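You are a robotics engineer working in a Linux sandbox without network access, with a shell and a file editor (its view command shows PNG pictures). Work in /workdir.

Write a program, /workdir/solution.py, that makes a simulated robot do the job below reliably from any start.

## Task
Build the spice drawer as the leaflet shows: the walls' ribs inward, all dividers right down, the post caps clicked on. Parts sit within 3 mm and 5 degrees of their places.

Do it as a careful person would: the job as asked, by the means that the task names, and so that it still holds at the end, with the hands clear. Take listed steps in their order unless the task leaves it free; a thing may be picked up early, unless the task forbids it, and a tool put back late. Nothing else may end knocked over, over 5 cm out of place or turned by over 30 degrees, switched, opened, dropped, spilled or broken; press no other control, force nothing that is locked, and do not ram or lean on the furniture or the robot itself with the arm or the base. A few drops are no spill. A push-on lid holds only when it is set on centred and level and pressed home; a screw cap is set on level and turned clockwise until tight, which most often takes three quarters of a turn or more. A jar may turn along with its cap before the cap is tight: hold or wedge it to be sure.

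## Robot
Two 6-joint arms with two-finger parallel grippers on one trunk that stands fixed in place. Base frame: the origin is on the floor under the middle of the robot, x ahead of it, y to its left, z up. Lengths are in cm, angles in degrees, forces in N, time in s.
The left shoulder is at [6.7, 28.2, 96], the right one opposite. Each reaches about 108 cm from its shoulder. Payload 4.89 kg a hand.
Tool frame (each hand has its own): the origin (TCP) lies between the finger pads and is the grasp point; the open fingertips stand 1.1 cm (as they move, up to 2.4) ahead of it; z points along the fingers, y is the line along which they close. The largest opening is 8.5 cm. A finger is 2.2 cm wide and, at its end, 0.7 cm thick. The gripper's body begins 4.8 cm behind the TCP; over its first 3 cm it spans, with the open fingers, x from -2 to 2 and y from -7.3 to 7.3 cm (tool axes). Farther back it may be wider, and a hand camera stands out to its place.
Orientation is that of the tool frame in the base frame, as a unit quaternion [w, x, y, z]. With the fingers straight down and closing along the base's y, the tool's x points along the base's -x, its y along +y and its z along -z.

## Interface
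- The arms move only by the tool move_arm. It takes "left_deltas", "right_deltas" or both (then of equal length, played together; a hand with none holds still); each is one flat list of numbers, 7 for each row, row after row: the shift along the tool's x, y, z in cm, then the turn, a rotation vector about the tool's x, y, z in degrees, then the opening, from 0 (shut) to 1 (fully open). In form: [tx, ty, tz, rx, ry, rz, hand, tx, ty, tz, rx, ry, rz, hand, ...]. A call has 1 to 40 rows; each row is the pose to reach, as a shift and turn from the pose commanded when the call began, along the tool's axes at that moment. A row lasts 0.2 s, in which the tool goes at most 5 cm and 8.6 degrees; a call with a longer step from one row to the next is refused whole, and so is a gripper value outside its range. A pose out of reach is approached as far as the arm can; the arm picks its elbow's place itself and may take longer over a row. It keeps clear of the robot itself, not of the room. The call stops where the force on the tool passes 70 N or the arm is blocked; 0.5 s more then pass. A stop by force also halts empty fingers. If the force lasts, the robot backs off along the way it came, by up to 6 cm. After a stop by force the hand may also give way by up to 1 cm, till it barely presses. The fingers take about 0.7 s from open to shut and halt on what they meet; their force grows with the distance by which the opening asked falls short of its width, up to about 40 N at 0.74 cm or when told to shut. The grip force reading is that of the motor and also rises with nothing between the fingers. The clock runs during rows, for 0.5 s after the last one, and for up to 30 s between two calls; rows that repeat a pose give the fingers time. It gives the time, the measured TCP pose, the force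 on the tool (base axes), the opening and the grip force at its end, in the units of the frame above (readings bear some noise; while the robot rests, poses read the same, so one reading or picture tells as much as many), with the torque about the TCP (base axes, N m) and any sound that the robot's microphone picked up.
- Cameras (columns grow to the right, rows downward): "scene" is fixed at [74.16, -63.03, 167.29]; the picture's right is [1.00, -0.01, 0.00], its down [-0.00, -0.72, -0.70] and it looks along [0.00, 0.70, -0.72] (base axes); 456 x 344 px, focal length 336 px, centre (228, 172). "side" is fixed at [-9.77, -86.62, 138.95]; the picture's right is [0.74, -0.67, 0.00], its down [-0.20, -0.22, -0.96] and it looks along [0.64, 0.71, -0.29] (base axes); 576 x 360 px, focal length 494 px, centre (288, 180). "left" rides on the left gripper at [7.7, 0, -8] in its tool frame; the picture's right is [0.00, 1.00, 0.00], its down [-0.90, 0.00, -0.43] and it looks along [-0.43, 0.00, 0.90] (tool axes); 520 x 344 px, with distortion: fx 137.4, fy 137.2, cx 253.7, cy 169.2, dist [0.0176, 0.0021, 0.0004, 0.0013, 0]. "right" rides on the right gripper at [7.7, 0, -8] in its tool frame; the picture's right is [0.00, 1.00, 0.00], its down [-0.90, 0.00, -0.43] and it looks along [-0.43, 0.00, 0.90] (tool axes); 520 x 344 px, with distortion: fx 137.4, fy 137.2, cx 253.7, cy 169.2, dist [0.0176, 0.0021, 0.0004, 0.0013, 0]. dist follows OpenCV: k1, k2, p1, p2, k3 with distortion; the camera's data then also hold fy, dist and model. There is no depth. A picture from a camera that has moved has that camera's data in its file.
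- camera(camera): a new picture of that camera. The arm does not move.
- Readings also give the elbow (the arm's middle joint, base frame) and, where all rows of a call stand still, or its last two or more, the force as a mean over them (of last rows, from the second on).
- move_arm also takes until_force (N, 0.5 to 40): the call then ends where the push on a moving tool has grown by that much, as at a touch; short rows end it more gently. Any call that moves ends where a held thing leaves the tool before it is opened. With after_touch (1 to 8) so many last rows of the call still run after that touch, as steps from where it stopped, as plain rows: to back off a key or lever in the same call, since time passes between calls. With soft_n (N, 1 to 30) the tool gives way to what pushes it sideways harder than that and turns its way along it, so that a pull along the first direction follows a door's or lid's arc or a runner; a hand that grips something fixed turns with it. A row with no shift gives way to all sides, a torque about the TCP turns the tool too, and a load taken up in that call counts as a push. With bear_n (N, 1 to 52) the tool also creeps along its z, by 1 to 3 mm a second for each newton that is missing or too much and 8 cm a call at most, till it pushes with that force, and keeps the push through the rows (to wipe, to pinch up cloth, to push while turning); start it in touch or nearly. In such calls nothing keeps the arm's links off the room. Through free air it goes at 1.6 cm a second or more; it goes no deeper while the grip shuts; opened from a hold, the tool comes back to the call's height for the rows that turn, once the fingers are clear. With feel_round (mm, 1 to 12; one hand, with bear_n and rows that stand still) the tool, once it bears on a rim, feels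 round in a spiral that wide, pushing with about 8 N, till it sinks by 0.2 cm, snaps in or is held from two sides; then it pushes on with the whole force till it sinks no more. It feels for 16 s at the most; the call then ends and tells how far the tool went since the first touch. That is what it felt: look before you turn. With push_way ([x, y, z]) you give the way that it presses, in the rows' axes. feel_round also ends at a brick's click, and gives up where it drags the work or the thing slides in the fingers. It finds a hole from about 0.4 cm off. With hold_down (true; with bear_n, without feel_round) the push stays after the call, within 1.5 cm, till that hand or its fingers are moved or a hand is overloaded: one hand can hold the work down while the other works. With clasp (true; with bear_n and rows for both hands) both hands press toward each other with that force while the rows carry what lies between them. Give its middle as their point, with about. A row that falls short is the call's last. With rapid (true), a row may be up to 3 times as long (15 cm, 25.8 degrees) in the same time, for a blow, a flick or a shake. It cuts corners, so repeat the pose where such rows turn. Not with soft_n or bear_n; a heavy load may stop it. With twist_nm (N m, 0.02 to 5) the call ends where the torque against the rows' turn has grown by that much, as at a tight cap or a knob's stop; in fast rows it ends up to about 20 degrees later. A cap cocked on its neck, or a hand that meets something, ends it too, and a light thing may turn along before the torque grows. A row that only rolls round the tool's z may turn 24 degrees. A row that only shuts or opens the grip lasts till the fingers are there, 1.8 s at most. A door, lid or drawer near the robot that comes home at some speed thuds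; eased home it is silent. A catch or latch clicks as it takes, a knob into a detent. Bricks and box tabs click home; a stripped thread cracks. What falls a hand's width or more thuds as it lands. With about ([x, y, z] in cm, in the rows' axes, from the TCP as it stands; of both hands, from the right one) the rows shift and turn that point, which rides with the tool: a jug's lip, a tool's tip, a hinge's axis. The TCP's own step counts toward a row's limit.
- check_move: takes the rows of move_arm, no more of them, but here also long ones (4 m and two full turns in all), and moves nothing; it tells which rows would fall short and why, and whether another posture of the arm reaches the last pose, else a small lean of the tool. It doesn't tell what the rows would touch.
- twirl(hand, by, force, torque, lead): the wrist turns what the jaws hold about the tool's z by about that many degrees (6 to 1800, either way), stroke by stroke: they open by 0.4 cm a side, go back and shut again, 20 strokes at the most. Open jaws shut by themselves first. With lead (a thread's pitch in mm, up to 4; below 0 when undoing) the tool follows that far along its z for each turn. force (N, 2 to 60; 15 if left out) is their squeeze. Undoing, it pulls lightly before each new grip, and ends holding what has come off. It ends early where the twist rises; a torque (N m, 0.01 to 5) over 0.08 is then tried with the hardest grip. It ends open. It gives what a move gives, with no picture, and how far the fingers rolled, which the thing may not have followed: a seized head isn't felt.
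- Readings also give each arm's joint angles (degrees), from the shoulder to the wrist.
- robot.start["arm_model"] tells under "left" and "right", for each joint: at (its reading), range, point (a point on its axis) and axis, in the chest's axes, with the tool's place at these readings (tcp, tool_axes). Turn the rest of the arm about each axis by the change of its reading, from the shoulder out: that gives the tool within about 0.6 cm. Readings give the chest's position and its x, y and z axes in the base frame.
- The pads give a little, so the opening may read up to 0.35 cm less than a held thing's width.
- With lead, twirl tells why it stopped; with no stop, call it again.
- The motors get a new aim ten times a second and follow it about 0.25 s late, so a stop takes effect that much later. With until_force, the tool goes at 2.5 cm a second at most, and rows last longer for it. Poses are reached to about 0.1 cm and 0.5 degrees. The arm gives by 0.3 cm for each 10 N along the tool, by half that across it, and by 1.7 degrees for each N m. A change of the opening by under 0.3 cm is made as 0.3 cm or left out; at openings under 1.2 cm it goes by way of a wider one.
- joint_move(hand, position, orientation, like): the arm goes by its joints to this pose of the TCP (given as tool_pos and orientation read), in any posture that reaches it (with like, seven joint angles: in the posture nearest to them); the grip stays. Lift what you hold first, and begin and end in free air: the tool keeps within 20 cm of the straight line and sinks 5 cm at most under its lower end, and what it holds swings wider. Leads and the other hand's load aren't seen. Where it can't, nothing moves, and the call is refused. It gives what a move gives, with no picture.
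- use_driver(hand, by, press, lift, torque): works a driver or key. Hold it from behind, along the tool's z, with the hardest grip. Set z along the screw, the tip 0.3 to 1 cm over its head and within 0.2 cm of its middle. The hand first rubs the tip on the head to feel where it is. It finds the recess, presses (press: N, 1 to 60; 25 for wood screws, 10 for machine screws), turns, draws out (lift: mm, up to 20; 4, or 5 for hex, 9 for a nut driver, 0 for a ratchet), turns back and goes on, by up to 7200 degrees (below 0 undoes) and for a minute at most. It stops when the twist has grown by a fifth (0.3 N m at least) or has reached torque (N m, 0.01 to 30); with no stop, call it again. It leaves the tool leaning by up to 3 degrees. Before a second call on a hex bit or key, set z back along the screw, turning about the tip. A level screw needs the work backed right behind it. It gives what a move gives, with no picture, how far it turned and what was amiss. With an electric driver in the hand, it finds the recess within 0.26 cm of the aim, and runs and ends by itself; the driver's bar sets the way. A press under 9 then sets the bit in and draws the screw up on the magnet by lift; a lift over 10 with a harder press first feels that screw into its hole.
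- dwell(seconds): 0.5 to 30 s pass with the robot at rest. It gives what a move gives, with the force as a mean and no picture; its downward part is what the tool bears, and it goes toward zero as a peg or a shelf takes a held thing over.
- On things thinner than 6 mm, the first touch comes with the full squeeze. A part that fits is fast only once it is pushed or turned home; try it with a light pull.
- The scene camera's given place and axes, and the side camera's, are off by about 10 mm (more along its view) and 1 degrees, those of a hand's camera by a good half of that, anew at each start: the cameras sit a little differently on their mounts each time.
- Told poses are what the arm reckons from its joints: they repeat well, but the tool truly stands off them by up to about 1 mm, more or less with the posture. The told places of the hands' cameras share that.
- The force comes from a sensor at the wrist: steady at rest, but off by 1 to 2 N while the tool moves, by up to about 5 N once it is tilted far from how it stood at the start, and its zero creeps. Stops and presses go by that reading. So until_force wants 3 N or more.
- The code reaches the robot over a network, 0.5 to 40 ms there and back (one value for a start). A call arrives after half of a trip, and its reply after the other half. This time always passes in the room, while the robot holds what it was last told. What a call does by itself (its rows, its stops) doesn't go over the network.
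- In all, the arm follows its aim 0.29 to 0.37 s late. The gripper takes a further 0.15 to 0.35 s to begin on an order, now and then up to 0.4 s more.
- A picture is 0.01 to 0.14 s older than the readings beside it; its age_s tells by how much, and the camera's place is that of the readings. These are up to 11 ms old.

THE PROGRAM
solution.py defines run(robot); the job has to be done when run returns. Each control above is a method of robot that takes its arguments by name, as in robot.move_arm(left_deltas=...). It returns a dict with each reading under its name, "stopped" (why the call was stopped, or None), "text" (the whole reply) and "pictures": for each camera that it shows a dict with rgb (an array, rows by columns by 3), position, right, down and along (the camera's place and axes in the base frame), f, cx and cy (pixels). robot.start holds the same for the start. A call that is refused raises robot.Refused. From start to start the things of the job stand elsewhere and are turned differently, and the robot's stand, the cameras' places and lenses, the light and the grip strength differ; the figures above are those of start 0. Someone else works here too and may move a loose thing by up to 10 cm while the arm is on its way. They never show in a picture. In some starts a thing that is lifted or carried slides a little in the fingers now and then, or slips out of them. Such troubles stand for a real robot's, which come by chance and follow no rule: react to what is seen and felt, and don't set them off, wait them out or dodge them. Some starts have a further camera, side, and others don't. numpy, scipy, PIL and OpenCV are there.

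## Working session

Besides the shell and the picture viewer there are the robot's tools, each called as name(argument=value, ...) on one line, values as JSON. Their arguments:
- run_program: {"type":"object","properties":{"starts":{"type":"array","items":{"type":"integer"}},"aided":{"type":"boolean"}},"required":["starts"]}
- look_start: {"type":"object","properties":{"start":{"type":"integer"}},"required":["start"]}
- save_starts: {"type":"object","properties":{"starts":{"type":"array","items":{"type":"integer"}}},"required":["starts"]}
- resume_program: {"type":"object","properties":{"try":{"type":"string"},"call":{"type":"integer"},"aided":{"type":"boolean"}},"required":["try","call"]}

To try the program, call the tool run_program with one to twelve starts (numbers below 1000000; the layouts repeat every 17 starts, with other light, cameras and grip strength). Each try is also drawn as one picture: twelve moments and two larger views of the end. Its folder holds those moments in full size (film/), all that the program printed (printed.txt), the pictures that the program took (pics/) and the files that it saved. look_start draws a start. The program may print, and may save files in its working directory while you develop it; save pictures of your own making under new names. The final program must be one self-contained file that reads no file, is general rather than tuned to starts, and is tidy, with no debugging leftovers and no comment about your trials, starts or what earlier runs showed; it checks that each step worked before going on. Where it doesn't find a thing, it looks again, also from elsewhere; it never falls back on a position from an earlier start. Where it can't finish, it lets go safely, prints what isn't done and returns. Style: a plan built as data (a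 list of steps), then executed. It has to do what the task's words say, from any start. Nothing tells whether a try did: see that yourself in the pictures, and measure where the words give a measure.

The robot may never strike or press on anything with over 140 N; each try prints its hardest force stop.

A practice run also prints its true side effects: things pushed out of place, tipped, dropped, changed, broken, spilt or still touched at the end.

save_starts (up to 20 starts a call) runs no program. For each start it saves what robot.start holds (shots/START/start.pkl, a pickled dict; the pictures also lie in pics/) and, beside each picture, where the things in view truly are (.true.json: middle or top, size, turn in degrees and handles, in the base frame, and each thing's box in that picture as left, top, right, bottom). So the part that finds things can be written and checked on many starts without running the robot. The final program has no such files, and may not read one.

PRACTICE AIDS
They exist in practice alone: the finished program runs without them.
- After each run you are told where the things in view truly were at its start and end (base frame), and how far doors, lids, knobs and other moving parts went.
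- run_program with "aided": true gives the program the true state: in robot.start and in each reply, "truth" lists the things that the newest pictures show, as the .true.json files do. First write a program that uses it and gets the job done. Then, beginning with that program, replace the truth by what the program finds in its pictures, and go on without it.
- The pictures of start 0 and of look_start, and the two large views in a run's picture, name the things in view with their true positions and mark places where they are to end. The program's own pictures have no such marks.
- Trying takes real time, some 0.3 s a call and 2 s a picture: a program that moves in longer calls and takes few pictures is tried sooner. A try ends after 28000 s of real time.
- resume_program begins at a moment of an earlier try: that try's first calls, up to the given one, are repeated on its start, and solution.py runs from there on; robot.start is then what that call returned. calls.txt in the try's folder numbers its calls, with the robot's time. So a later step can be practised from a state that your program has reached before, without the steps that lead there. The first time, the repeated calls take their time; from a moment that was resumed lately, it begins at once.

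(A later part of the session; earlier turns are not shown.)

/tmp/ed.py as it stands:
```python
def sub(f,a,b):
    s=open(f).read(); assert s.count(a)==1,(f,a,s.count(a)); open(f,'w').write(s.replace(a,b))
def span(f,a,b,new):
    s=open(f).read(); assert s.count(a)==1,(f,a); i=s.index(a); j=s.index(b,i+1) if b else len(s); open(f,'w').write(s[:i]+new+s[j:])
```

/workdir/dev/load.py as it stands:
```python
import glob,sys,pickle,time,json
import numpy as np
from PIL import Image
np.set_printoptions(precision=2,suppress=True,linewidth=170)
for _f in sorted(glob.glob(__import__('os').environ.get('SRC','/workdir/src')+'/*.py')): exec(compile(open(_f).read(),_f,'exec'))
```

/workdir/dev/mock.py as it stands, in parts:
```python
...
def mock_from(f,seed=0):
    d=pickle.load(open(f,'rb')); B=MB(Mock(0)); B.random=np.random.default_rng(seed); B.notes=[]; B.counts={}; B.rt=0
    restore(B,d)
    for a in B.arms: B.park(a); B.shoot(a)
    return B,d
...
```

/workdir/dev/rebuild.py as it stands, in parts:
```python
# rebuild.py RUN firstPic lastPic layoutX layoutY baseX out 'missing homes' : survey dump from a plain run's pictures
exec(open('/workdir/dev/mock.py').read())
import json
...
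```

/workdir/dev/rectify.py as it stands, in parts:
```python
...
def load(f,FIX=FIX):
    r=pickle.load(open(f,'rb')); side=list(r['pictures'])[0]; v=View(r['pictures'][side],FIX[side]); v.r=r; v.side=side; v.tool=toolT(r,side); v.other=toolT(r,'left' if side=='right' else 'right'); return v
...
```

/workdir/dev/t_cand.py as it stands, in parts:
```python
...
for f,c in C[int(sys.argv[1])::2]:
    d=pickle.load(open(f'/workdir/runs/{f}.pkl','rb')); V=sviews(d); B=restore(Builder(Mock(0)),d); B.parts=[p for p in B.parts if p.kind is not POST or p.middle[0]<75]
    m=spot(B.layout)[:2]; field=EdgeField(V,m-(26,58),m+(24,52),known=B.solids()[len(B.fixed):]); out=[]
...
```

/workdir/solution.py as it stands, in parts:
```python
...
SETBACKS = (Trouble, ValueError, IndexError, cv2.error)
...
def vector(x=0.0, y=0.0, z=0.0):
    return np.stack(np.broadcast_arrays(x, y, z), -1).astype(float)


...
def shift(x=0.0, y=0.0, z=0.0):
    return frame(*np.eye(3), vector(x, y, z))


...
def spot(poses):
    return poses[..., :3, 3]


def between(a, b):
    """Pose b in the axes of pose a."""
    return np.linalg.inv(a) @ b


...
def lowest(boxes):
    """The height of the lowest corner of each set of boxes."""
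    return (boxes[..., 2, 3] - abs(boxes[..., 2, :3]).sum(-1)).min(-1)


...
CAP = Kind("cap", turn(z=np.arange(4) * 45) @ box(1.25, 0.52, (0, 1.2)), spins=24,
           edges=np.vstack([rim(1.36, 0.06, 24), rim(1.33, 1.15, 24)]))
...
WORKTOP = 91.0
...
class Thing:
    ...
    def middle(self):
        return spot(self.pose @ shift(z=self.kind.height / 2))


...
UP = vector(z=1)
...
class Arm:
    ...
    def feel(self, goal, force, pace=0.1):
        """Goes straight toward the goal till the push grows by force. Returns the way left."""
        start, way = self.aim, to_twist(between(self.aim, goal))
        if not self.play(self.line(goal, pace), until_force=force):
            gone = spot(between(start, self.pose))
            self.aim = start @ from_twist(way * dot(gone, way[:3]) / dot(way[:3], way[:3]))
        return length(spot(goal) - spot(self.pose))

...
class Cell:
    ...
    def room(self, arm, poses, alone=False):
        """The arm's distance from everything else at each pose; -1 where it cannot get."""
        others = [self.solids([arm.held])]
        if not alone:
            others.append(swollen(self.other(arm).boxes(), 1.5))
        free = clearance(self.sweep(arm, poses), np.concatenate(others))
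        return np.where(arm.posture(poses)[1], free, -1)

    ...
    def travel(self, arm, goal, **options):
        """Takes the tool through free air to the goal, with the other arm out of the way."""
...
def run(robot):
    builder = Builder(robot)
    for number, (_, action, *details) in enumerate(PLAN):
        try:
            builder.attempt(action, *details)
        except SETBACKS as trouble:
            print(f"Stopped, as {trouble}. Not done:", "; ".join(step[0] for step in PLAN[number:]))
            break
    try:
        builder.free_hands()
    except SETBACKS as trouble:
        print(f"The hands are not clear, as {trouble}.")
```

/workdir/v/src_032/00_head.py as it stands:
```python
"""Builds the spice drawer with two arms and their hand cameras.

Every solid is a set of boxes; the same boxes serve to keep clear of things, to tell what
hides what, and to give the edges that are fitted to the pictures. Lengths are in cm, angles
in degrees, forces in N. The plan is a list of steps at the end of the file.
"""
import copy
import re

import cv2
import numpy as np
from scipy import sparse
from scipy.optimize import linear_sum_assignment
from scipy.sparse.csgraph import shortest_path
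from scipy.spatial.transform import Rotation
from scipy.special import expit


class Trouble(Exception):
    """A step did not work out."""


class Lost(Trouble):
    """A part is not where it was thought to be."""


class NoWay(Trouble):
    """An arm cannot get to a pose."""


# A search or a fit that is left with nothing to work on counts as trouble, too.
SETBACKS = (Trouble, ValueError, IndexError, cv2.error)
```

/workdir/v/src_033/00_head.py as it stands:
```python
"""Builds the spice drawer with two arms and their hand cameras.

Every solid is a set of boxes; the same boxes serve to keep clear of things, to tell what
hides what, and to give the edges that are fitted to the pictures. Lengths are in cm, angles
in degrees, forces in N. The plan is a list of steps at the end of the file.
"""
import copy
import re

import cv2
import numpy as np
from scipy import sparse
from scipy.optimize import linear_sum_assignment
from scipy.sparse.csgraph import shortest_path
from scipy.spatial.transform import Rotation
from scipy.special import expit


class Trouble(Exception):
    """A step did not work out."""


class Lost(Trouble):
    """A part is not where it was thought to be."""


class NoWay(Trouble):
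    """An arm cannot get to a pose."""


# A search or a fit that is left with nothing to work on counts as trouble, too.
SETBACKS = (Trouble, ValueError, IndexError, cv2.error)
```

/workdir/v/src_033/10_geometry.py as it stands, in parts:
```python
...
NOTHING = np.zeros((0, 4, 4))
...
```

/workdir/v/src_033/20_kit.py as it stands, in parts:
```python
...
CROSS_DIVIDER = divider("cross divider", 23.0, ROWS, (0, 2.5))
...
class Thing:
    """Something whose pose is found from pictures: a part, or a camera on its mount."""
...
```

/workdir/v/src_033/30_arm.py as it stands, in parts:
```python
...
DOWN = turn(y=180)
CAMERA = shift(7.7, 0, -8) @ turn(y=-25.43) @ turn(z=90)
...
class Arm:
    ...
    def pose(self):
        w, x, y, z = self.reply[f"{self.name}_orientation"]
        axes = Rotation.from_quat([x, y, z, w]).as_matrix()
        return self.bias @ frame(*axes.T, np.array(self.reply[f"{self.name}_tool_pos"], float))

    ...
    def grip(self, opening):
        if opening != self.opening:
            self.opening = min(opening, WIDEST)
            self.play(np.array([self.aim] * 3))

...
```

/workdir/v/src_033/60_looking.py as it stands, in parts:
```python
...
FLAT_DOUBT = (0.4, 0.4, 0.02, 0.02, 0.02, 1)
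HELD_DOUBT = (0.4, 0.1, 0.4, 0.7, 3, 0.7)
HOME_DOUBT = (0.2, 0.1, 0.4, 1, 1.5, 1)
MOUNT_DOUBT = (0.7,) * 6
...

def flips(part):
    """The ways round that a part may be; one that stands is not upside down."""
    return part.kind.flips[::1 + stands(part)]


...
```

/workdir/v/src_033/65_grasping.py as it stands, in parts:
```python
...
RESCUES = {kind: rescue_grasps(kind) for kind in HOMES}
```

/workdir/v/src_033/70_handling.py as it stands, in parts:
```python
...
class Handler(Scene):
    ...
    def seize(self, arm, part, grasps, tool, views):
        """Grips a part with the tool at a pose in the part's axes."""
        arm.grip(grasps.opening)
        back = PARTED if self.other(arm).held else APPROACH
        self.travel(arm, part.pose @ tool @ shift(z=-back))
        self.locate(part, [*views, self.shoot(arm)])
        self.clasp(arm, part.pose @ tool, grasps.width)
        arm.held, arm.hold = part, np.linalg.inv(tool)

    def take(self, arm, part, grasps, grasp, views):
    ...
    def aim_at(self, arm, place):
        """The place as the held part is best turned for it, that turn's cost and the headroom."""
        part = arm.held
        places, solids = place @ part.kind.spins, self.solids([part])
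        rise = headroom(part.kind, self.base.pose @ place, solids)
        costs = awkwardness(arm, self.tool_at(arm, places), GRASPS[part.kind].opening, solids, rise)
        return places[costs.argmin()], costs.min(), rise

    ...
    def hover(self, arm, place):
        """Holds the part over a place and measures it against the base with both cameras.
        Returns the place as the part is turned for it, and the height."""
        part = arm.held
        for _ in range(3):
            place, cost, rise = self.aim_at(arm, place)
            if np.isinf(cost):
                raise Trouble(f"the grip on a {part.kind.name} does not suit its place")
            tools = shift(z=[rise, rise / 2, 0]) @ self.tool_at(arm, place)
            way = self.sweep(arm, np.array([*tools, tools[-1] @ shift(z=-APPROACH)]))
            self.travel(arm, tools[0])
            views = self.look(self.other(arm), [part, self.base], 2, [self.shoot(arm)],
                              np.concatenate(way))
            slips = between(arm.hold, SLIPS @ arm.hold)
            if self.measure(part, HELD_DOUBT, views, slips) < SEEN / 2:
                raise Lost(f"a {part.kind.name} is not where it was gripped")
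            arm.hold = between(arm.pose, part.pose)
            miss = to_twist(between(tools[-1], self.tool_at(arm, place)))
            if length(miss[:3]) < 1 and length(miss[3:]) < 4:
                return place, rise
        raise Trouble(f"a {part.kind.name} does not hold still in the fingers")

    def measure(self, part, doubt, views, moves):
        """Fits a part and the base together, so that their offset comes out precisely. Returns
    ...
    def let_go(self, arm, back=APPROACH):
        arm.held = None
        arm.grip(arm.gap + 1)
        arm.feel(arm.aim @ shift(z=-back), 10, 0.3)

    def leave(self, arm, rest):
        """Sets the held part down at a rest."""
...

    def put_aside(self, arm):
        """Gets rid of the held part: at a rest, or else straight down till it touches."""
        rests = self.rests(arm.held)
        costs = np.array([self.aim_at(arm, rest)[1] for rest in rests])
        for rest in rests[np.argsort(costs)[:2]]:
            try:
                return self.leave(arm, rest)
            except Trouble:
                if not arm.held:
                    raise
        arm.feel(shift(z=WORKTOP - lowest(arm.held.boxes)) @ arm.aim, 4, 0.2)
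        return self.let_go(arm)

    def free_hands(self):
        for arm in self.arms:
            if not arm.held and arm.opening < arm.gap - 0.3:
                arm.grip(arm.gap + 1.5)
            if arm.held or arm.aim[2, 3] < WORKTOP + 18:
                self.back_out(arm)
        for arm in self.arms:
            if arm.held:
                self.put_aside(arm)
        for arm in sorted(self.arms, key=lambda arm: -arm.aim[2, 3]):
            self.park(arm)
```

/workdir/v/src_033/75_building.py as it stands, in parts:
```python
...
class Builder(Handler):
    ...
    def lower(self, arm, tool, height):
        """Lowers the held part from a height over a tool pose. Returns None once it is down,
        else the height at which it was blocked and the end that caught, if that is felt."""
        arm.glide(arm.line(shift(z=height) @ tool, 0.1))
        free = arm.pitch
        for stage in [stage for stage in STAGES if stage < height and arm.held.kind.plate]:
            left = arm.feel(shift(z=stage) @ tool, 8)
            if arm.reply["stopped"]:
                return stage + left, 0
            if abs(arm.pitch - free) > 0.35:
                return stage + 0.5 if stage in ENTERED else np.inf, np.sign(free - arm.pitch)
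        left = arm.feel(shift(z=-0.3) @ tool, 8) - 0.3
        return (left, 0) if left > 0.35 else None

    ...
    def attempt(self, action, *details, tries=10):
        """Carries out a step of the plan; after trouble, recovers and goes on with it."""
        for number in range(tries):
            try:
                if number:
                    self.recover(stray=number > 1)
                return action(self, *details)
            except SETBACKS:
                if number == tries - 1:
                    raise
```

```bash
cd /workdir && export OMP_NUM_THREADS=1 OPENBLAS_NUM_THREADS=1 && python - <<'E'
exec(open('/tmp/ed.py').read())
sub('src/60_looking.py','HELD_DOUBT = (0.4, 0.1, 0.4, 0.7, 3, 0.7)\n','')
sub('src/60_looking.py','def flips(part):','''def held_doubt(part):
    """The fingers leave a part free to turn about its y; pictures tell little of a cap's tilt."""
    return 0.4, 0.1, 0.4, 0.7, 1 if part.kind is CAP else 3, 0.7


def flips(part):''')
sub('src/70_handling.py','self.measure(part, HELD_DOUBT, views, slips)','self.measure(part, held_doubt(part), views, slips)')
sub('src/70_handling.py','''        """Grips a part with the tool at a pose in the part's axes."""
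''','''        """Grips a part with the tool at a pose in the part's axes. These are then spun so that
        the fingers close along its y."""
''')
sub('src/70_handling.py','''        arm.held, arm.hold = part, np.linalg.inv(tool)
''','''        spin = part.kind.spins[np.argmax(abs(between(tool, part.kind.spins)[:, 1, 1]).round(3))]
        arm.held, arm.hold, part.pose = part, between(tool, spin), part.pose @ spin
''')
span('src/70_handling.py','    def put_aside(self, arm):','    def free_hands(self):','''    def put_aside(self, arm):
        """Gets rid of the held part at a rest: the proper way, or else as it hangs in the fingers.
        With no way to a rest, it goes straight down till it touches."""
        part, rests = arm.held, self.rests(arm.held)
        costs = np.array([self.aim_at(arm, rest)[1] for rest in rests])
        for rest in rests[np.argsort(costs)[:2]]:
            try:
                return self.leave(arm, rest)
            except Trouble:
                if not arm.held:
                    raise
        foot = vector(*part.middle[:2], lowest(part.boxes))
        tools = shift(*(spot(self.base.pose @ rests) + 2 * UP - foot).T) @ arm.aim
        for tool in tools[self.room(arm, tools) > 0.8][:1]:
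            with contextlib.suppress(NoWay):
                self.travel(arm, tool)
        arm.feel(shift(z=WORKTOP - lowest(part.boxes)) @ arm.aim, 4, 0.2)
        return self.let_go(arm)

''')
sub('src/00_head.py','import copy\n','import contextlib\nimport copy\n')
sub('src/75_building.py','return (left, 0) if left > 0.35 else None','return (left, 0) if left > 0.53 else None')
E
./build.sh; awk 'length>100' solution.py; grep -n HELD_DOUBT -r src dev/x_*.py; cat dev/t_mock.py | head -70; cat dev/both.sh
```

```text
2091 solution.py
__name__='x'; exec(open('/workdir/dev/t_plan.py').read())
import traceback
class Mock:
    Refused=KeyError
    def __init__(s,n):
        s.start=pickle.load(open(f'/workdir/shots/{n}/start.pkl','rb')); s.T={a:Arm(s,a).pose for a in('left','right')}; s.t=0; s.B=None; s.width=0
    def move_arm(s,**k):
        a='left' if 'left_deltas' in k else 'right'; r=np.array(k[a+'_deltas']).reshape(-1,7); P=s.T[a]@from_twist(r[:,:6])
        d=to_twist(between(np.array([s.T[a],*P[:-1]]),P)); assert length(d[:,:3]).max()<5 and length(d[:,3:]).max()<8.6,d
        s.T[a]=P[-1]; s.t+=.2*len(r)+.5; q=Rotation.from_matrix(P[-1][:3,:3]).as_quat()
        return {a+'_tool_pos':spot(P[-1]),a+'_orientation':np.roll(q,1),a+'_finger_gap':r[-1,6]*8.5 or s.width,'stopped':None,'clock':s.t,'text':'heard: snap'}
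    def camera(s,camera):
        p=dict(s.start['pictures'][camera]); C=s.T[camera]@CAMERA
        p.update(right=C[:3,0],down=C[:3,1],along=C[:3,2],position=spot(C)); return {'pictures':{camera:p}}
class MB(Builder):
    def get_bearings(s):
        S=scene(s.n); s.base,s.layout,s.fixed,s.parts=S.base,S.layout,S.fixed,S.parts
        for p in s.parts: p.pose=shift(z=max(91-lowest(p.boxes),0))@p.pose
        for a in s.arms: s.park(a); s.shoot(a)
    def locate(s,*a): pass
    def measure(s,part,doubt,views,*a):
        if len(views)<2: s.notes.append(f'1view:{part.kind.name}')
        return 1
    def find_frame(s,*a): pass
    def check(s): pass
    def clasp(s,arm,tool,width): s.robot.width=width; super().clasp(arm,tool,width)
    def route(s,arm,goal,count):
        t=time.time(); r=super().route(arm,goal,count); s.rt+=time.time()-t
        if r is not None: s.counts[count]=s.counts.get(count,0)+1
        elif count>0: s.counts[-count]=s.counts.get(-count,0)+1
        return r
for arg in sys.argv[1:]:
    n,seed=map(int,(arg+':0').split(':')[:2]); B=MB(Mock(n)); B.n=n; B.random=np.random.default_rng(seed); B.notes=[]; B.counts={}; B.rt=0; t=time.time()
    try:
        for w,a,*d in PLAN: getattr(B,a.__name__)(*d)
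    except Trouble as e:
        B.notes.append(f'FAIL {w}: {e} {[f.name for f in traceback.extract_tb(e.__traceback__)][1:]}')
        tb=e.__traceback__
        while tb.tb_next: tb=tb.tb_next
        L=tb.tb_frame.f_locals
        if 'goal' in L and 'arm' in L: B.notes.append(f"from {spot(L['arm'].aim)} to {spot(L['goal'])} room {B.room(L['arm'],np.array([L['arm'].aim,L['goal']]))} alone {B.room(L['arm'],np.array([L['arm'].aim,L['goal']]),True)} other {spot(B.other(L['arm']).aim)}")
    print(arg,'robot',round(B.robot.t),'cpu',round(time.time()-t),'route',round(B.rt),B.counts,B.notes,flush=True)
#!/bin/bash
export OMP_NUM_THREADS=1 OPENBLAS_NUM_THREADS=1; cd /workdir; s=$1; shift; python $s 0 "$@" > /tmp/o0 2>&1 & python $s 1 "$@" > /tmp/o1 2>&1; wait; cat /tmp/o0 /tmp/o1 | sort
```

```bash
cd /workdir && export OMP_NUM_THREADS=1 OPENBLAS_NUM_THREADS=1 && cat > /tmp/t_p.py <<'E'
exec(open('/workdir/dev/mock.py').read()); np.set_printoptions(precision=2,suppress=True,linewidth=200)
m=pickle.load(open('/workdir/runs/041_start181/m0504.pkl','rb')); tool=m['views'][0]['told']@np.linalg.inv(CAMERA)
def show(B,arm):
    feel=arm.feel
    def f(goal,*a):
        if arm.held: print('  lowers from',spot(between(B.base.pose,shift(*arm.held.middle))),'low',round(lowest(arm.held.boxes)-B.base.pose[2,3],2),'room',B.room(arm,arm.aim[None]))
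        return feel(goal,*a)
    arm.feel=f
for empty in (0,1):
    B,d=mock_from('/workdir/runs/041_start181/s0555.pkl'); arm=B.arms[0]; p=Thing(CAP,m['pose1']); B.parts.append(p); B.robot.width=2.8
    arm.grip(0); B.travel(arm,shift(z=2)@tool); arm.held,arm.hold=p,between(tool,m['pose1']); p.pose=arm.pose@arm.hold
    if empty: B.rests=lambda part:NOTHING
    show(B,arm); print('cap',empty); B.put_aside(arm)
# a plate held by its edges at a meeting pose
for f in ('042_start176/s0122','041_start180/s0979'):
    B,d=mock_from(f'/workdir/runs/{f}.pkl'); p=[q for q in B.parts if q.kind is CROSS_DIVIDER][0]; arm=B.arms[1]; G=RESCUES[CROSS_DIVIDER][3]; B.robot.width=5
    arm.grip(0); B.travel(arm,B.layout@shift(-8,-3,18)@DOWN); g=G.tools[np.argmin(G.flaws)]; arm.held,arm.hold=p,np.linalg.inv(g); p.pose=arm.pose@arm.hold
    show(B,arm); print(f); B.put_aside(arm)
E
python /tmp/t_p.py; (python dev/t_mock.py 1 3 7 & python dev/t_mock.py 9 12 15; wait)
```

```text
cap 0
  lowers from [-0.    0.    2.77] low 2.0 room [1.95]
cap 1
  lowers from [-11.97  15.02  12.16] low 11.4 room [2.5]
042_start176/s0122
  lowers from [-4.35 -2.95 16.13] low 15.83 room [2.5]
041_start180/s0979
  lowers from [-4.23 -3.1  16.15] low 15.85 room [2.5]
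1 robot 1271 cpu 95 route 14 {0: 128, 30: 68, -30: 1, 100: 1} []
9 robot 1221 cpu 113 route 19 {0: 117, 30: 76, -30: 1, -100: 1, 250: 1} []
12 robot 1100 cpu 70 route 11 {0: 120, 30: 56, -30: 1, 100: 1} []
3 robot 1141 cpu 91 route 17 {0: 122, 30: 62, -30: 3, 100: 1} []
7 robot 1090 cpu 71 route 10 {0: 116, 30: 60, -30: 1} []
15 robot 1119 cpu 77 route 10 {0: 119, 30: 60} []
```

```bash
cd /workdir && python - <<'E'
exec(open('/tmp/ed.py').read())
sub('src/75_building.py','''            except SETBACKS:
                if number == tries - 1:
                    raise
''','''            except SETBACKS as trouble:
                if number == tries - 1:
                    raise
                print(f"Looking round to go on, as {trouble}.")
''')
E
./build.sh; awk 'length>100' solution.py; python -m pyflakes solution.py 2>/dev/null; rm -rf v/src_033; cp -r src v/src_033; cp solution.py v/final_033.py; grep -c "_log\|pickle\|open(" solution.py; diff v/final_031.py solution.py | grep -c '^[<>]'
```

```text
2092 solution.py
0
97
```

run_program(starts=[185,186,187,188,189,190,191,192,193,194,195,196])

```text
start 185: the program ran to its end; ended at 1640 s after 823 calls; force stops 0; side effects: none; picture: runs/044_start185/film.png
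truly, at the start (base frame, cm): corner post middle [61.7, 23.5, 95.5], turned 34.0 degrees; corner post middle [64.2, -16.1, 93.8], turned 173.0 degrees; corner post middle [63.8, 34.0, 95.9], turned -90.0 degrees; corner post middle [63.8, -28.0, 95.9], turned -90.0 degrees; long wall middle [84.3, 35.6, 95.1], turned 0.0 degrees; short wall middle [84.3, -33.3, 95.1], turned 180.0 degrees; long wall middle [84.3, 39.2, 95.1], turned 0.0 degrees; short wall middle [84.3, -36.9, 95.1], turned 180.0 degrees; long divider middle [84.3, 24.5, 94.1], turned 0.0 degrees; long divider middle [84.3, 28.1, 94.1], turned 0.0 degrees; long divider middle [84.3, 31.7, 94.1], turned 0.0 degrees; cross divider middle [84.3, -18.5, 94.1], turned 0.0 degrees; cross divider middle [84.3, -22.1, 94.1], turned 0.0 degrees; cross divider middle [84.3, -25.7, 94.1], turned 0.0 degrees; cross divider middle [84.3, -29.3, 94.1], turned 0.0 degrees; post cap middle [71.6, 44.7, 91.6], turned 17.0 degrees
truly, at the end (base frame, cm): corner post middle [89.0, 18.1, 95.9], turned 90.0 degrees; corner post middle [89.0, -11.9, 95.9], turned 90.0 degrees; corner post middle [65.0, 18.0, 95.9], turned -87.0 degrees; corner post middle [65.0, -11.9, 95.9], turned 180.0 degrees; long wall middle [65.4, 3.0, 96.1], turned -90.0 degrees; short wall middle [77.1, 17.8, 96.1], turned -180.0 degrees; long wall middle [88.6, 3.1, 96.1], turned 90.0 degrees; short wall middle [77.1, -11.6, 96.1], turned 0.0 degrees; long divider middle [82.8, 3.1, 95.1], turned -90.0 degrees; long divider middle [77.0, 3.1, 95.1], turned 90.0 degrees; long divider middle [71.2, 3.1, 95.1], turned 90.0 degrees; cross divider middle [77.1, 11.7, 95.1], turned 0.0 degrees; cross divider middle [77.1, 6.0, 95.1], turned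 0.0 degrees; cross divider middle [77.1, 0.1, 95.1], turned 0.0 degrees; cross divider middle [77.1, -5.6, 95.1], turned 0.0 degrees; post cap middle [89.0, 18.1, 100.3], turned 75.0 degrees
Looking round to go on, as a cap is not where it was.

start 186: the program ran to its end; ended at 4183 s after 2108 calls; force stops 0; side effects: none; picture: runs/044_start186/film.png
truly, at the start (base frame, cm): corner post middle [68.6, 18.1, 95.1], turned 92.0 degrees; corner post middle [62.6, -27.8, 95.5], turned 174.0 degrees; corner post middle [63.8, 24.0, 95.9], turned -90.0 degrees; corner post middle [68.2, -44.0, 95.5], turned 163.0 degrees; long wall middle [84.3, 25.6, 95.1], turned 0.0 degrees; short wall middle [84.3, -43.3, 95.1], turned 180.0 degrees; long wall middle [84.3, 29.2, 95.1], turned 0.0 degrees; short wall middle [84.3, -46.9, 95.1], turned 180.0 degrees; long divider middle [84.3, 14.5, 94.1], turned 0.0 degrees; long divider middle [84.7, 18.1, 94.1], turned 0.0 degrees; long divider middle [84.3, 21.7, 94.1], turned 0.0 degrees; cross divider middle [84.3, -28.5, 94.1], turned 0.0 degrees; cross divider middle [84.3, -32.1, 94.1], turned 0.0 degrees; cross divider middle [84.3, -35.7, 94.1], turned 0.0 degrees; cross divider middle [84.3, -39.3, 94.1], turned 0.0 degrees; post cap middle [71.1, 34.3, 91.6], turned 131.0 degrees
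truly, at the end (base frame, cm): corner post middle [85.8, 8.1, 95.9], turned 90.0 degrees; corner post middle [86.0, -22.0, 95.9], turned -180.0 degrees; corner post middle [61.8, 8.0, 95.9], turned -90.0 degrees; corner post middle [61.9, -22.1, 95.9], turned 91.0 degrees; long wall middle [85.5, -7.0, 96.1], turned 90.0 degrees; short wall middle [73.7, 7.7, 96.1], turned -180.0 degrees; long wall middle [62.1, -7.0, 96.1], turned -90.0 degrees; short wall middle [74.0, -21.8, 96.1], turned 0.0 degrees; long divider middle [73.8, -7.0, 95.1], turned -89.0 degrees; long divider middle [70.7, 25.9, 93.2], turned 7.0 degrees; long divider middle [68.0, -7.0, 95.1], turned -89.0 degrees; cross divider middle [82.8, -43.0, 91.3], turned 90.0 degrees; cross divider middle [72.2, -37.0, 91.3], turned 90.0 degrees; cross divider middle [68.1, -37.0, 93.5], turned 91.0 degrees; cross divider middle [79.7, -10.2, 95.1], turned 91.0 degrees; post cap middle [61.8, 8.0, 100.3], turned 86.0 degrees
Looking round to go on, as a cross divider does not go in.
Looking round to go on, as a cross divider does not go in.
Looking round to go on, as a cross divider does not go in.
Looking round to go on, as a cross divider does not go in.
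Looking round to go on, as a long divider is not where it was.
Looking round to go on, as a cross divider does not go in.
Looking round to go on, as the right hand missed its grip.
Looking round to go on, as a cross divider does not go in.
Looking round to go on, as a cross divider slipped out of the left hand.
Stopped, as a cross divider does not go in. Not done: slide in the cross dividers; look the drawer over; push the drawer back to where the base lay

start 187: the program ran to its end; ended at 1487 s after 753 calls; force stops 0; side effects: none; picture: runs/044_start187/film.png
truly, at the start (base frame, cm): corner post middle [64.7, 28.4, 95.5], turned -40.0 degrees; corner post middle [62.5, -12.4, 95.5], turned -6.0 degrees; corner post middle [63.8, 39.0, 95.9], turned -90.0 degrees; corner post middle [63.8, -23.0, 95.9], turned -90.0 degrees; long wall middle [84.3, 40.6, 95.1], turned 0.0 degrees; short wall middle [84.3, -28.3, 95.1], turned 180.0 degrees; long wall middle [84.3, 44.2, 95.1], turned 0.0 degrees; short wall middle [84.3, -31.9, 95.1], turned 180.0 degrees; long divider middle [84.3, 29.5, 94.1], turned 0.0 degrees; long divider middle [84.3, 33.1, 94.1], turned 0.0 degrees; long divider middle [84.3, 36.7, 94.1], turned 0.0 degrees; cross divider middle [84.3, -13.5, 94.1], turned 0.0 degrees; cross divider middle [84.3, -17.1, 94.1], turned 0.0 degrees; cross divider middle [84.3, -20.7, 94.1], turned 0.0 degrees; cross divider middle [84.3, -24.3, 94.1], turned 0.0 degrees; post cap middle [65.9, 51.6, 91.6], turned 171.0 degrees
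truly, at the end (base frame, cm): corner post middle [65.2, 22.9, 95.9], turned -88.0 degrees; corner post middle [89.1, -7.2, 95.9], turned 90.0 degrees; corner post middle [89.2, 22.9, 95.9], turned 90.0 degrees; corner post middle [65.1, -7.1, 95.9], turned 177.0 degrees; long wall middle [65.5, 8.0, 96.1], turned -90.0 degrees; short wall middle [77.3, 22.6, 96.1], turned 180.0 degrees; long wall middle [88.8, 8.0, 96.1], turned 90.0 degrees; short wall middle [77.2, -6.8, 96.1], turned 0.0 degrees; long divider middle [71.4, 8.0, 95.1], turned 90.0 degrees; long divider middle [77.2, 8.0, 95.1], turned 90.0 degrees; long divider middle [83.0, 8.0, 95.1], turned 90.0 degrees; cross divider middle [77.2, -0.7, 95.1], turned 0.0 degrees; cross divider middle [77.2, 5.0, 95.1], turned 0.0 degrees; cross divider middle [77.3, 16.7, 95.1], turned 0.0 degrees; cross divider middle [77.3, 10.9, 95.1], turned 0.0 degrees; post cap middle [65.2, 22.9, 100.3], turned -21.0 degrees

start 188: the program ran to its end; ended at 3973 s after 2079 calls; force stops 0; side effects: none; picture: runs/044_start188/film.png
truly, at the start (base frame, cm): corner post middle [67.1, 11.4, 93.3], turned -138.0 degrees; corner post middle [73.1, -27.9, 92.7], turned -71.0 degrees; corner post middle [69.8, 31.4, 95.5], turned -74.0 degrees; corner post middle [68.0, -45.3, 92.4], turned 0.0 degrees; long wall middle [89.3, 25.6, 95.1], turned 0.0 degrees; short wall middle [89.3, -43.3, 95.1], turned 180.0 degrees; long wall middle [89.3, 29.2, 95.1], turned 0.0 degrees; short wall middle [89.3, -46.9, 95.1], turned 180.0 degrees; long divider middle [89.3, 14.5, 94.1], turned 0.0 degrees; long divider middle [89.3, 18.1, 94.1], turned 0.0 degrees; long divider middle [89.3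, 21.7, 94.1], turned 0.0 degrees; cross divider middle [89.3, -28.5, 94.1], turned 0.0 degrees; cross divider middle [89.3, -32.1, 94.1], turned 0.0 degrees; cross divider middle [89.3, -35.7, 94.1], turned 0.0 degrees; cross divider middle [89.3, -39.3, 94.1], turned 0.0 degrees; post cap middle [78.8, 38.2, 91.6], turned 70.0 degrees
truly, at the end (base frame, cm): corner post middle [91.1, -22.1, 95.9], turned -90.0 degrees; corner post middle [90.8, 8.0, 95.9], turned 180.0 degrees; corner post middle [66.8, 7.8, 95.9], turned -90.0 degrees; corner post middle [67.2, -22.0, 96.2], turned -96.0 degrees; long wall middle [67.4, -7.1, 96.1], turned -89.0 degrees; short wall middle [79.1, -21.8, 96.1], turned 0.0 degrees; long wall middle [90.5, -7.0, 96.1], turned 91.0 degrees; short wall middle [78.8, 7.6, 96.1], turned -179.0 degrees; long divider middle [89.3, 14.5, 94.1], turned 0.0 degrees; long divider middle [89.3, 18.1, 94.1], turned 0.0 degrees; long divider middle [89.3, 21.7, 94.1], turned 0.0 degrees; cross divider middle [89.3, -28.5, 94.1], turned 0.0 degrees; cross divider middle [89.3, -32.1, 94.1], turned 0.0 degrees; cross divider middle [89.3, -35.7, 94.1], turned 0.0 degrees; cross divider middle [89.3, -39.3, 94.1], turned 0.0 degrees; post cap middle [78.8, 38.2, 91.6], turned 70.0 degrees
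Looking round to go on, as a cap does not go in.
Looking round to go on, as a cap does not go in.
Looking round to go on, as a cap does not go in.
Looking round to go on, as a cap does not go in.
Looking round to go on, as a cap does not go in.
Looking round to go on, as a cap does not go in.
Looking round to go on, as a cap does not go in.
Looking round to go on, as a cap does not go in.
Looking round to go on, as a cap does not go in.
Stopped, as a cap does not go in. Not done: click on the four caps; slide in the long dividers; slide in the cross dividers; look the drawer over; push the drawer back to where the base lay

start 189: the program ran to its end; ended at 1551 s after 768 calls; force stops 0; side effects: none; picture: runs/044_start189/film.png
truly, at the start (base frame, cm): corner post middle [59.8, 26.7, 95.5], turned -25.0 degrees; corner post middle [69.1, -23.5, 95.5], turned 177.0 degrees; corner post middle [63.8, 34.0, 95.9], turned -90.0 degrees; corner post middle [68.5, -31.5, 95.5], turned -137.0 degrees; long wall middle [84.3, 35.6, 95.1], turned 0.0 degrees; short wall middle [84.3, -33.3, 95.1], turned 180.0 degrees; long wall middle [84.3, 39.2, 95.1], turned 0.0 degrees; short wall middle [84.3, -36.9, 95.1], turned 180.0 degrees; long divider middle [84.3, 24.5, 94.1], turned 0.0 degrees; long divider middle [84.3, 28.1, 94.1], turned 0.0 degrees; long divider middle [84.3, 31.7, 94.1], turned 0.0 degrees; cross divider middle [84.3, -18.5, 94.1], turned 0.0 degrees; cross divider middle [84.3, -22.1, 94.1], turned 0.0 degrees; cross divider middle [84.3, -25.7, 94.1], turned 0.0 degrees; cross divider middle [84.3, -29.3, 94.1], turned 0.0 degrees; post cap middle [71.2, 46.9, 91.6], turned -40.0 degrees
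truly, at the end (base frame, cm): corner post middle [89.4, 18.0, 95.9], turned 180.0 degrees; corner post middle [65.2, -11.9, 95.9], turned 89.0 degrees; corner post middle [65.4, 18.1, 95.9], turned -178.0 degrees; corner post middle [89.3, -12.1, 95.9], turned 0.0 degrees; long wall middle [89.0, 3.1, 96.1], turned 90.0 degrees; short wall middle [77.5, 17.7, 96.1], turned 180.0 degrees; long wall middle [65.7, 3.0, 96.1], turned -90.0 degrees; short wall middle [77.3, -11.6, 96.1], turned 0.0 degrees; long divider middle [83.2, 3.0, 95.1], turned -90.0 degrees; long divider middle [77.4, 3.0, 95.1], turned 90.0 degrees; long divider middle [71.6, 3.0, 95.1], turned 90.0 degrees; cross divider middle [77.4, 5.9, 95.1], turned 0.0 degrees; cross divider middle [77.5, 11.8, 95.1], turned 0.0 degrees; cross divider middle [77.4, 0.1, 95.1], turned 0.0 degrees; cross divider middle [77.4, -5.6, 95.1], turned 0.0 degrees; post cap middle [65.4, 18.1, 100.3], turned -67.0 degrees

start 190: the program ran to its end; ended at 1650 s after 815 calls; force stops 0; side effects: none; picture: runs/044_start190/film.png
truly, at the start (base frame, cm): corner post middle [68.9, 22.3, 93.3], turned -162.0 degrees; corner post middle [70.6, -22.4, 92.8], turned -87.0 degrees; corner post middle [72.0, 43.6, 95.5], turned 172.0 degrees; corner post middle [71.0, -27.5, 92.9], turned 0.0 degrees; long wall middle [84.3, 35.6, 95.1], turned 0.0 degrees; short wall middle [84.3, -33.3, 95.1], turned 180.0 degrees; long wall middle [84.3, 39.2, 95.1], turned 0.0 degrees; short wall middle [84.3, -36.9, 95.1], turned 180.0 degrees; long divider middle [84.3, 24.5, 94.1], turned 0.0 degrees; long divider middle [84.3, 28.1, 94.1], turned 0.0 degrees; long divider middle [84.3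, 31.7, 94.1], turned 0.0 degrees; cross divider middle [84.3, -18.5, 94.1], turned 0.0 degrees; cross divider middle [86.7, -22.1, 94.1], turned 0.0 degrees; cross divider middle [84.3, -25.6, 94.1], turned 0.0 degrees; cross divider middle [84.5, -29.3, 94.1], turned 0.0 degrees; post cap middle [66.1, 39.8, 91.6], turned -174.0 degrees
truly, at the end (base frame, cm): corner post middle [89.2, -12.0, 95.9], turned -90.0 degrees; corner post middle [65.2, 18.1, 95.9], turned -88.0 degrees; corner post middle [89.3, 18.1, 95.9], turned 0.0 degrees; corner post middle [65.2, -11.9, 95.9], turned -1.0 degrees; long wall middle [65.6, 3.1, 96.1], turned -90.0 degrees; short wall middle [77.4, 17.8, 96.1], turned 180.0 degrees; long wall middle [88.9, 3.2, 96.1], turned 90.0 degrees; short wall middle [77.3, -11.7, 96.1], turned 0.0 degrees; long divider middle [83.1, 3.1, 95.1], turned -90.0 degrees; long divider middle [71.5, 3.1, 95.1], turned -90.0 degrees; long divider middle [77.3, 3.1, 95.1], turned 90.0 degrees; cross divider middle [77.3, 0.2, 95.1], turned 0.0 degrees; cross divider middle [77.4, 6.1, 95.1], turned 0.0 degrees; cross divider middle [77.3, -5.5, 95.1], turned 0.0 degrees; cross divider middle [77.4, 11.8, 95.1], turned 0.0 degrees; post cap middle [65.2, 18.1, 100.3], turned 69.0 degrees

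start 191: the program ran to its end; ended at 1579 s after 772 calls; force stops 0; side effects: none; picture: runs/044_start191/film.png
truly, at the start (base frame, cm): corner post middle [63.8, 27.5, 95.9], turned -90.0 degrees; corner post middle [70.5, -21.4, 92.9], turned -90.0 degrees; corner post middle [63.8, 34.0, 95.9], turned -90.0 degrees; corner post middle [64.4, -32.1, 95.5], turned 34.0 degrees; long wall middle [84.3, 35.6, 95.1], turned 0.0 degrees; short wall middle [84.3, -33.3, 95.1], turned 180.0 degrees; long wall middle [84.3, 39.2, 95.1], turned 0.0 degrees; short wall middle [84.3, -36.9, 95.1], turned 180.0 degrees; long divider middle [84.3, 24.5, 94.1], turned 0.0 degrees; long divider middle [84.3, 28.1, 94.1], turned 0.0 degrees; long divider middle [84.3, 31.7, 94.1], turned 0.0 degrees; cross divider middle [84.3, -18.5, 94.1], turned 0.0 degrees; cross divider middle [85.9, -22.2, 94.1], turned 0.0 degrees; cross divider middle [84.3, -25.7, 94.1], turned 0.0 degrees; cross divider middle [84.3, -29.3, 94.1], turned 0.0 degrees; post cap middle [62.7, 39.2, 91.6], turned -8.0 degrees
truly, at the end (base frame, cm): corner post middle [65.2, 18.0, 95.9], turned -179.0 degrees; corner post middle [65.0, -12.0, 95.9], turned -92.0 degrees; corner post middle [89.2, 17.9, 95.9], turned -90.0 degrees; corner post middle [89.0, -12.2, 95.9], turned 0.0 degrees; long wall middle [88.8, 3.0, 96.1], turned 90.0 degrees; short wall middle [77.2, 17.6, 96.1], turned 180.0 degrees; long wall middle [65.5, 3.0, 96.1], turned -90.0 degrees; short wall middle [77.1, -11.7, 96.1], turned 0.0 degrees; long divider middle [82.9, 3.0, 95.1], turned -90.0 degrees; long divider middle [77.1, 3.0, 95.1], turned 90.0 degrees; long divider middle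 [71.3, 3.0, 95.1], turned 90.0 degrees; cross divider middle [77.2, 11.7, 95.1], turned 0.0 degrees; cross divider middle [77.2, 5.9, 95.1], turned 0.0 degrees; cross divider middle [77.2, 0.1, 95.1], turned 0.0 degrees; cross divider middle [77.2, -5.7, 95.1], turned 0.0 degrees; post cap middle [65.2, 18.0, 100.3], turned 23.0 degrees

start 192: the program ran to its end; ended at 1602 s after 774 calls; force stops 0; side effects: none; picture: runs/044_start192/film.png
truly, at the start (base frame, cm): corner post middle [59.9, 28.0, 95.5], turned 150.0 degrees; corner post middle [63.8, -21.5, 95.9], turned -90.0 degrees; corner post middle [63.8, 34.0, 95.9], turned -90.0 degrees; corner post middle [69.6, -26.1, 95.5], turned -173.0 degrees; long wall middle [84.3, 35.7, 95.1], turned 0.0 degrees; short wall middle [84.3, -33.3, 95.1], turned -180.0 degrees; long wall middle [84.3, 39.3, 95.1], turned 0.0 degrees; short wall middle [84.3, -36.9, 95.1], turned -180.0 degrees; long divider middle [84.3, 24.5, 94.1], turned 0.0 degrees; long divider middle [84.3, 28.1, 94.1], turned 0.0 degrees; long divider middle [84.3, 31.7, 94.1], turned 0.0 degrees; cross divider middle [84.3, -18.5, 94.1], turned 0.0 degrees; cross divider middle [84.3, -22.1, 94.1], turned 0.0 degrees; cross divider middle [84.3, -25.7, 94.1], turned 0.0 degrees; cross divider middle [84.3, -29.3, 94.1], turned 0.0 degrees; post cap middle [76.8, 44.5, 91.6], turned 91.0 degrees
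truly, at the end (base frame, cm): corner post middle [65.0, 18.0, 95.9], turned 92.0 degrees; corner post middle [65.0, -12.0, 95.9], turned 179.0 degrees; corner post middle [89.0, 18.1, 95.9], turned -90.0 degrees; corner post middle [89.0, -12.0, 95.9], turned -180.0 degrees; long wall middle [88.7, 3.1, 96.1], turned 90.0 degrees; short wall middle [77.1, 17.7, 96.1], turned -180.0 degrees; long wall middle [65.4, 3.0, 96.1], turned -90.0 degrees; short wall middle [77.1, -11.6, 96.1], turned 0.0 degrees; long divider middle [82.9, 3.1, 95.1], turned -90.0 degrees; long divider middle [77.1, 3.1, 95.1], turned 90.0 degrees; long divider middle [71.3, 3.1, 95.1], turned 90.0 degrees; cross divider middle [77.1, 0.2, 95.1], turned 0.0 degrees; cross divider middle [77.1, 6.0, 95.1], turned 0.0 degrees; cross divider middle [77.1, 11.8, 95.1], turned 0.0 degrees; cross divider middle [77.1, -5.6, 95.1], turned 0.0 degrees; post cap middle [65.0, 18.0, 100.3], turned -24.0 degrees

start 193: the program ran to its end; ended at 1598 s after 795 calls; force stops 0; side effects: none; picture: runs/044_start193/film.png
truly, at the start (base frame, cm): corner post middle [62.1, 13.0, 95.5], turned -145.0 degrees; corner post middle [69.1, -36.2, 95.5], turned 170.0 degrees; corner post middle [63.8, 24.0, 95.9], turned -90.0 degrees; corner post middle [63.8, -38.0, 95.9], turned -90.0 degrees; long wall middle [84.3, 25.6, 95.1], turned 0.0 degrees; short wall middle [84.3, -43.3, 95.1], turned 180.0 degrees; long wall middle [84.3, 29.2, 95.1], turned 0.0 degrees; short wall middle [84.3, -46.9, 95.1], turned 180.0 degrees; long divider middle [84.3, 14.5, 94.1], turned 0.0 degrees; long divider middle [84.3, 18.1, 94.1], turned 0.0 degrees; long divider middle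 [84.3, 21.7, 94.1], turned 0.0 degrees; cross divider middle [84.3, -28.5, 94.1], turned 0.0 degrees; cross divider middle [84.3, -32.1, 94.1], turned 0.0 degrees; cross divider middle [84.3, -35.7, 94.1], turned 0.0 degrees; cross divider middle [84.3, -39.3, 94.1], turned 0.0 degrees; post cap middle [64.4, 30.1, 91.6], turned -91.0 degrees
truly, at the end (base frame, cm): corner post middle [89.2, -22.1, 95.9], turned -90.0 degrees; corner post middle [65.2, -22.0, 95.9], turned 87.0 degrees; corner post middle [89.3, 7.9, 95.9], turned 180.0 degrees; corner post middle [65.2, 7.9, 95.9], turned -88.0 degrees; long wall middle [65.6, -7.0, 96.1], turned -90.0 degrees; short wall middle [77.4, 7.6, 96.1], turned -180.0 degrees; long wall middle [88.9, -7.0, 96.1], turned 90.0 degrees; short wall middle [77.3, -21.8, 96.1], turned 0.0 degrees; long divider middle [83.1, -7.0, 95.1], turned -90.0 degrees; long divider middle [71.5, -7.0, 95.1], turned 90.0 degrees; long divider middle [77.3, -7.0, 95.1], turned -90.0 degrees; cross divider middle [77.3, -4.1, 95.1], turned 0.0 degrees; cross divider middle [77.3, -9.8, 95.1], turned 0.0 degrees; cross divider middle [77.3, -15.7, 95.1], turned 0.0 degrees; cross divider middle [77.4, 1.8, 95.1], turned 0.0 degrees; post cap middle [65.2, 7.9, 100.3], turned -16.0 degrees

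start 194: the program ran to its end; ended at 1700 s after 839 calls; force stops 0; side effects: none; picture: runs/044_start194/film.png
truly, at the start (base frame, cm): corner post middle [65.6, 24.5, 92.4], turned -157.0 degrees; corner post middle [73.7, -16.4, 95.5], turned 25.0 degrees; corner post middle [68.8, 39.0, 95.9], turned -90.0 degrees; corner post middle [72.8, -26.9, 95.5], turned 123.0 degrees; long wall middle [89.3, 40.6, 95.1], turned 0.0 degrees; short wall middle [89.3, -28.3, 95.1], turned 180.0 degrees; long wall middle [89.3, 44.2, 95.1], turned 0.0 degrees; short wall middle [89.3, -31.9, 95.1], turned 180.0 degrees; long divider middle [89.3, 29.5, 94.1], turned 0.0 degrees; long divider middle [89.3, 33.1, 94.1], turned 0.0 degrees; long divider middle [89.3, 36.7, 94.1], turned 0.0 degrees; cross divider middle [89.3, -13.5, 94.1], turned 0.0 degrees; cross divider middle [89.3, -17.1, 94.1], turned 0.0 degrees; cross divider middle [89.3, -20.7, 94.1], turned 0.0 degrees; cross divider middle [89.3, -24.3, 94.1], turned 0.0 degrees; post cap middle [74.3, 48.7, 91.6], turned 48.0 degrees
truly, at the end (base frame, cm): corner post middle [70.1, 23.0, 95.9], turned -88.0 degrees; corner post middle [94.1, -7.1, 95.9], turned 0.0 degrees; corner post middle [94.1, 23.0, 95.9], turned -90.0 degrees; corner post middle [70.0, -7.0, 95.9], turned 87.0 degrees; long wall middle [93.8, 8.0, 96.1], turned 90.0 degrees; short wall middle [82.2, 22.6, 96.1], turned 180.0 degrees; long wall middle [70.5, 8.0, 96.1], turned -90.0 degrees; short wall middle [82.2, -6.8, 96.1], turned 0.0 degrees; long divider middle [82.1, 8.0, 95.1], turned -90.0 degrees; long divider middle [76.3, 8.0, 95.1], turned 90.0 degrees; long divider middle [87.9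, 8.0, 95.1], turned -90.0 degrees; cross divider middle [82.2, 10.9, 95.1], turned 0.0 degrees; cross divider middle [82.2, 5.2, 95.1], turned 0.0 degrees; cross divider middle [82.2, 16.8, 95.1], turned 0.0 degrees; cross divider middle [82.2, -0.7, 95.1], turned 0.0 degrees; post cap middle [70.1, 23.0, 100.3], turned -24.0 degrees
Looking round to go on, as a cap slipped out of the left hand.

start 195: the program ran to its end; ended at 1715 s after 834 calls; force stops 0; side effects: none; picture: runs/044_start195/film.png
truly, at the start (base frame, cm): corner post middle [73.6, 28.8, 95.4], turned -122.0 degrees; corner post middle [73.1, -22.2, 95.5], turned -112.0 degrees; corner post middle [68.8, 34.0, 95.9], turned -90.0 degrees; corner post middle [68.8, -28.0, 95.9], turned -90.0 degrees; long wall middle [89.3, 35.7, 95.1], turned 0.0 degrees; short wall middle [89.3, -33.3, 95.1], turned -180.0 degrees; long wall middle [89.3, 39.3, 95.1], turned 0.0 degrees; short wall middle [89.3, -36.9, 95.1], turned -180.0 degrees; long divider middle [89.3, 24.5, 94.1], turned 0.0 degrees; long divider middle [89.4, 28.1, 94.1], turned 0.0 degrees; long divider middle [89.3, 31.7, 94.1], turned 0.0 degrees; cross divider middle [89.3, -18.5, 94.1], turned 0.0 degrees; cross divider middle [89.3, -22.1, 94.1], turned 0.0 degrees; cross divider middle [89.3, -25.7, 94.1], turned 0.0 degrees; cross divider middle [89.3, -29.3, 94.1], turned 0.0 degrees; post cap middle [76.1, 44.6, 91.6], turned -168.0 degrees
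truly, at the end (base frame, cm): corner post middle [70.3, 18.0, 95.9], turned 91.0 degrees; corner post middle [70.3, -12.0, 95.9], turned 178.0 degrees; corner post middle [94.3, 18.1, 95.9], turned -90.0 degrees; corner post middle [94.3, -11.9, 95.9], turned -180.0 degrees; long wall middle [70.7, 3.1, 96.1], turned -90.0 degrees; short wall middle [82.4, 17.7, 96.1], turned -180.0 degrees; long wall middle [94.0, 3.2, 96.1], turned 90.0 degrees; short wall middle [82.4, -11.6, 96.1], turned 0.0 degrees; long divider middle [76.6, 3.1, 95.1], turned 90.0 degrees; long divider middle [82.4, 3.1, 95.1], turned -90.0 degrees; long divider middle [88.2, 3.1, 95.1], turned -90.0 degrees; cross divider middle [82.4, 0.2, 95.1], turned 0.0 degrees; cross divider middle [82.4, 6.0, 95.1], turned 0.0 degrees; cross divider middle [82.4, 11.9, 95.1], turned 0.0 degrees; cross divider middle [82.4, -5.6, 95.1], turned 0.0 degrees; post cap middle [70.3, 18.0, 100.3], turned 104.0 degrees
Looking round to go on, as a cap is not where it was.

start 196: the program ran to its end; ended at 1634 s after 825 calls; force stops 0; side effects: none; picture: runs/044_start196/film.png
truly, at the start (base frame, cm): corner post middle [70.7, 26.1, 92.4], turned 2.0 degrees; corner post middle [69.7, -23.8, 95.5], turned -176.0 degrees; corner post middle [63.8, 34.0, 95.9], turned -90.0 degrees; corner post middle [63.8, -28.0, 95.9], turned -90.0 degrees; long wall middle [84.3, 35.6, 95.1], turned 0.0 degrees; short wall middle [84.3, -33.3, 95.1], turned 180.0 degrees; long wall middle [84.3, 39.2, 95.1], turned 0.0 degrees; short wall middle [84.3, -36.9, 95.1], turned 180.0 degrees; long divider middle [84.5, 24.5, 94.1], turned 1.0 degrees; long divider middle [84.4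, 28.0, 94.1], turned 0.0 degrees; long divider middle [84.3, 31.7, 94.1], turned 0.0 degrees; cross divider middle [84.3, -18.5, 94.1], turned 0.0 degrees; cross divider middle [84.3, -22.1, 94.1], turned 0.0 degrees; cross divider middle [84.3, -25.7, 94.1], turned 0.0 degrees; cross divider middle [84.3, -29.3, 94.1], turned 0.0 degrees; post cap middle [58.9, 38.0, 91.6], turned -108.0 degrees
truly, at the end (base frame, cm): corner post middle [89.2, 18.0, 95.9], turned 180.0 degrees; corner post middle [89.1, -12.1, 95.9], turned 180.0 degrees; corner post middle [65.2, 18.0, 95.9], turned -90.0 degrees; corner post middle [65.1, -12.0, 95.9], turned -92.0 degrees; long wall middle [65.6, 3.1, 96.1], turned -90.0 degrees; short wall middle [77.3, 17.6, 96.1], turned -180.0 degrees; long wall middle [88.8, 3.0, 96.1], turned 90.0 degrees; short wall middle [77.2, -11.7, 96.1], turned 0.0 degrees; long divider middle [83.0, 3.0, 95.1], turned -90.0 degrees; long divider middle [77.2, 3.0, 95.1], turned 90.0 degrees; long divider middle [71.4, 3.0, 95.1], turned 90.0 degrees; cross divider middle [77.3, 6.0, 95.1], turned 0.0 degrees; cross divider middle [77.2, -5.6, 95.1], turned 0.0 degrees; cross divider middle [77.3, 11.8, 95.1], turned 0.0 degrees; cross divider middle [77.3, 0.1, 95.1], turned 180.0 degrees; post cap middle [65.2, 18.0, 100.3], turned -169.0 degrees
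```

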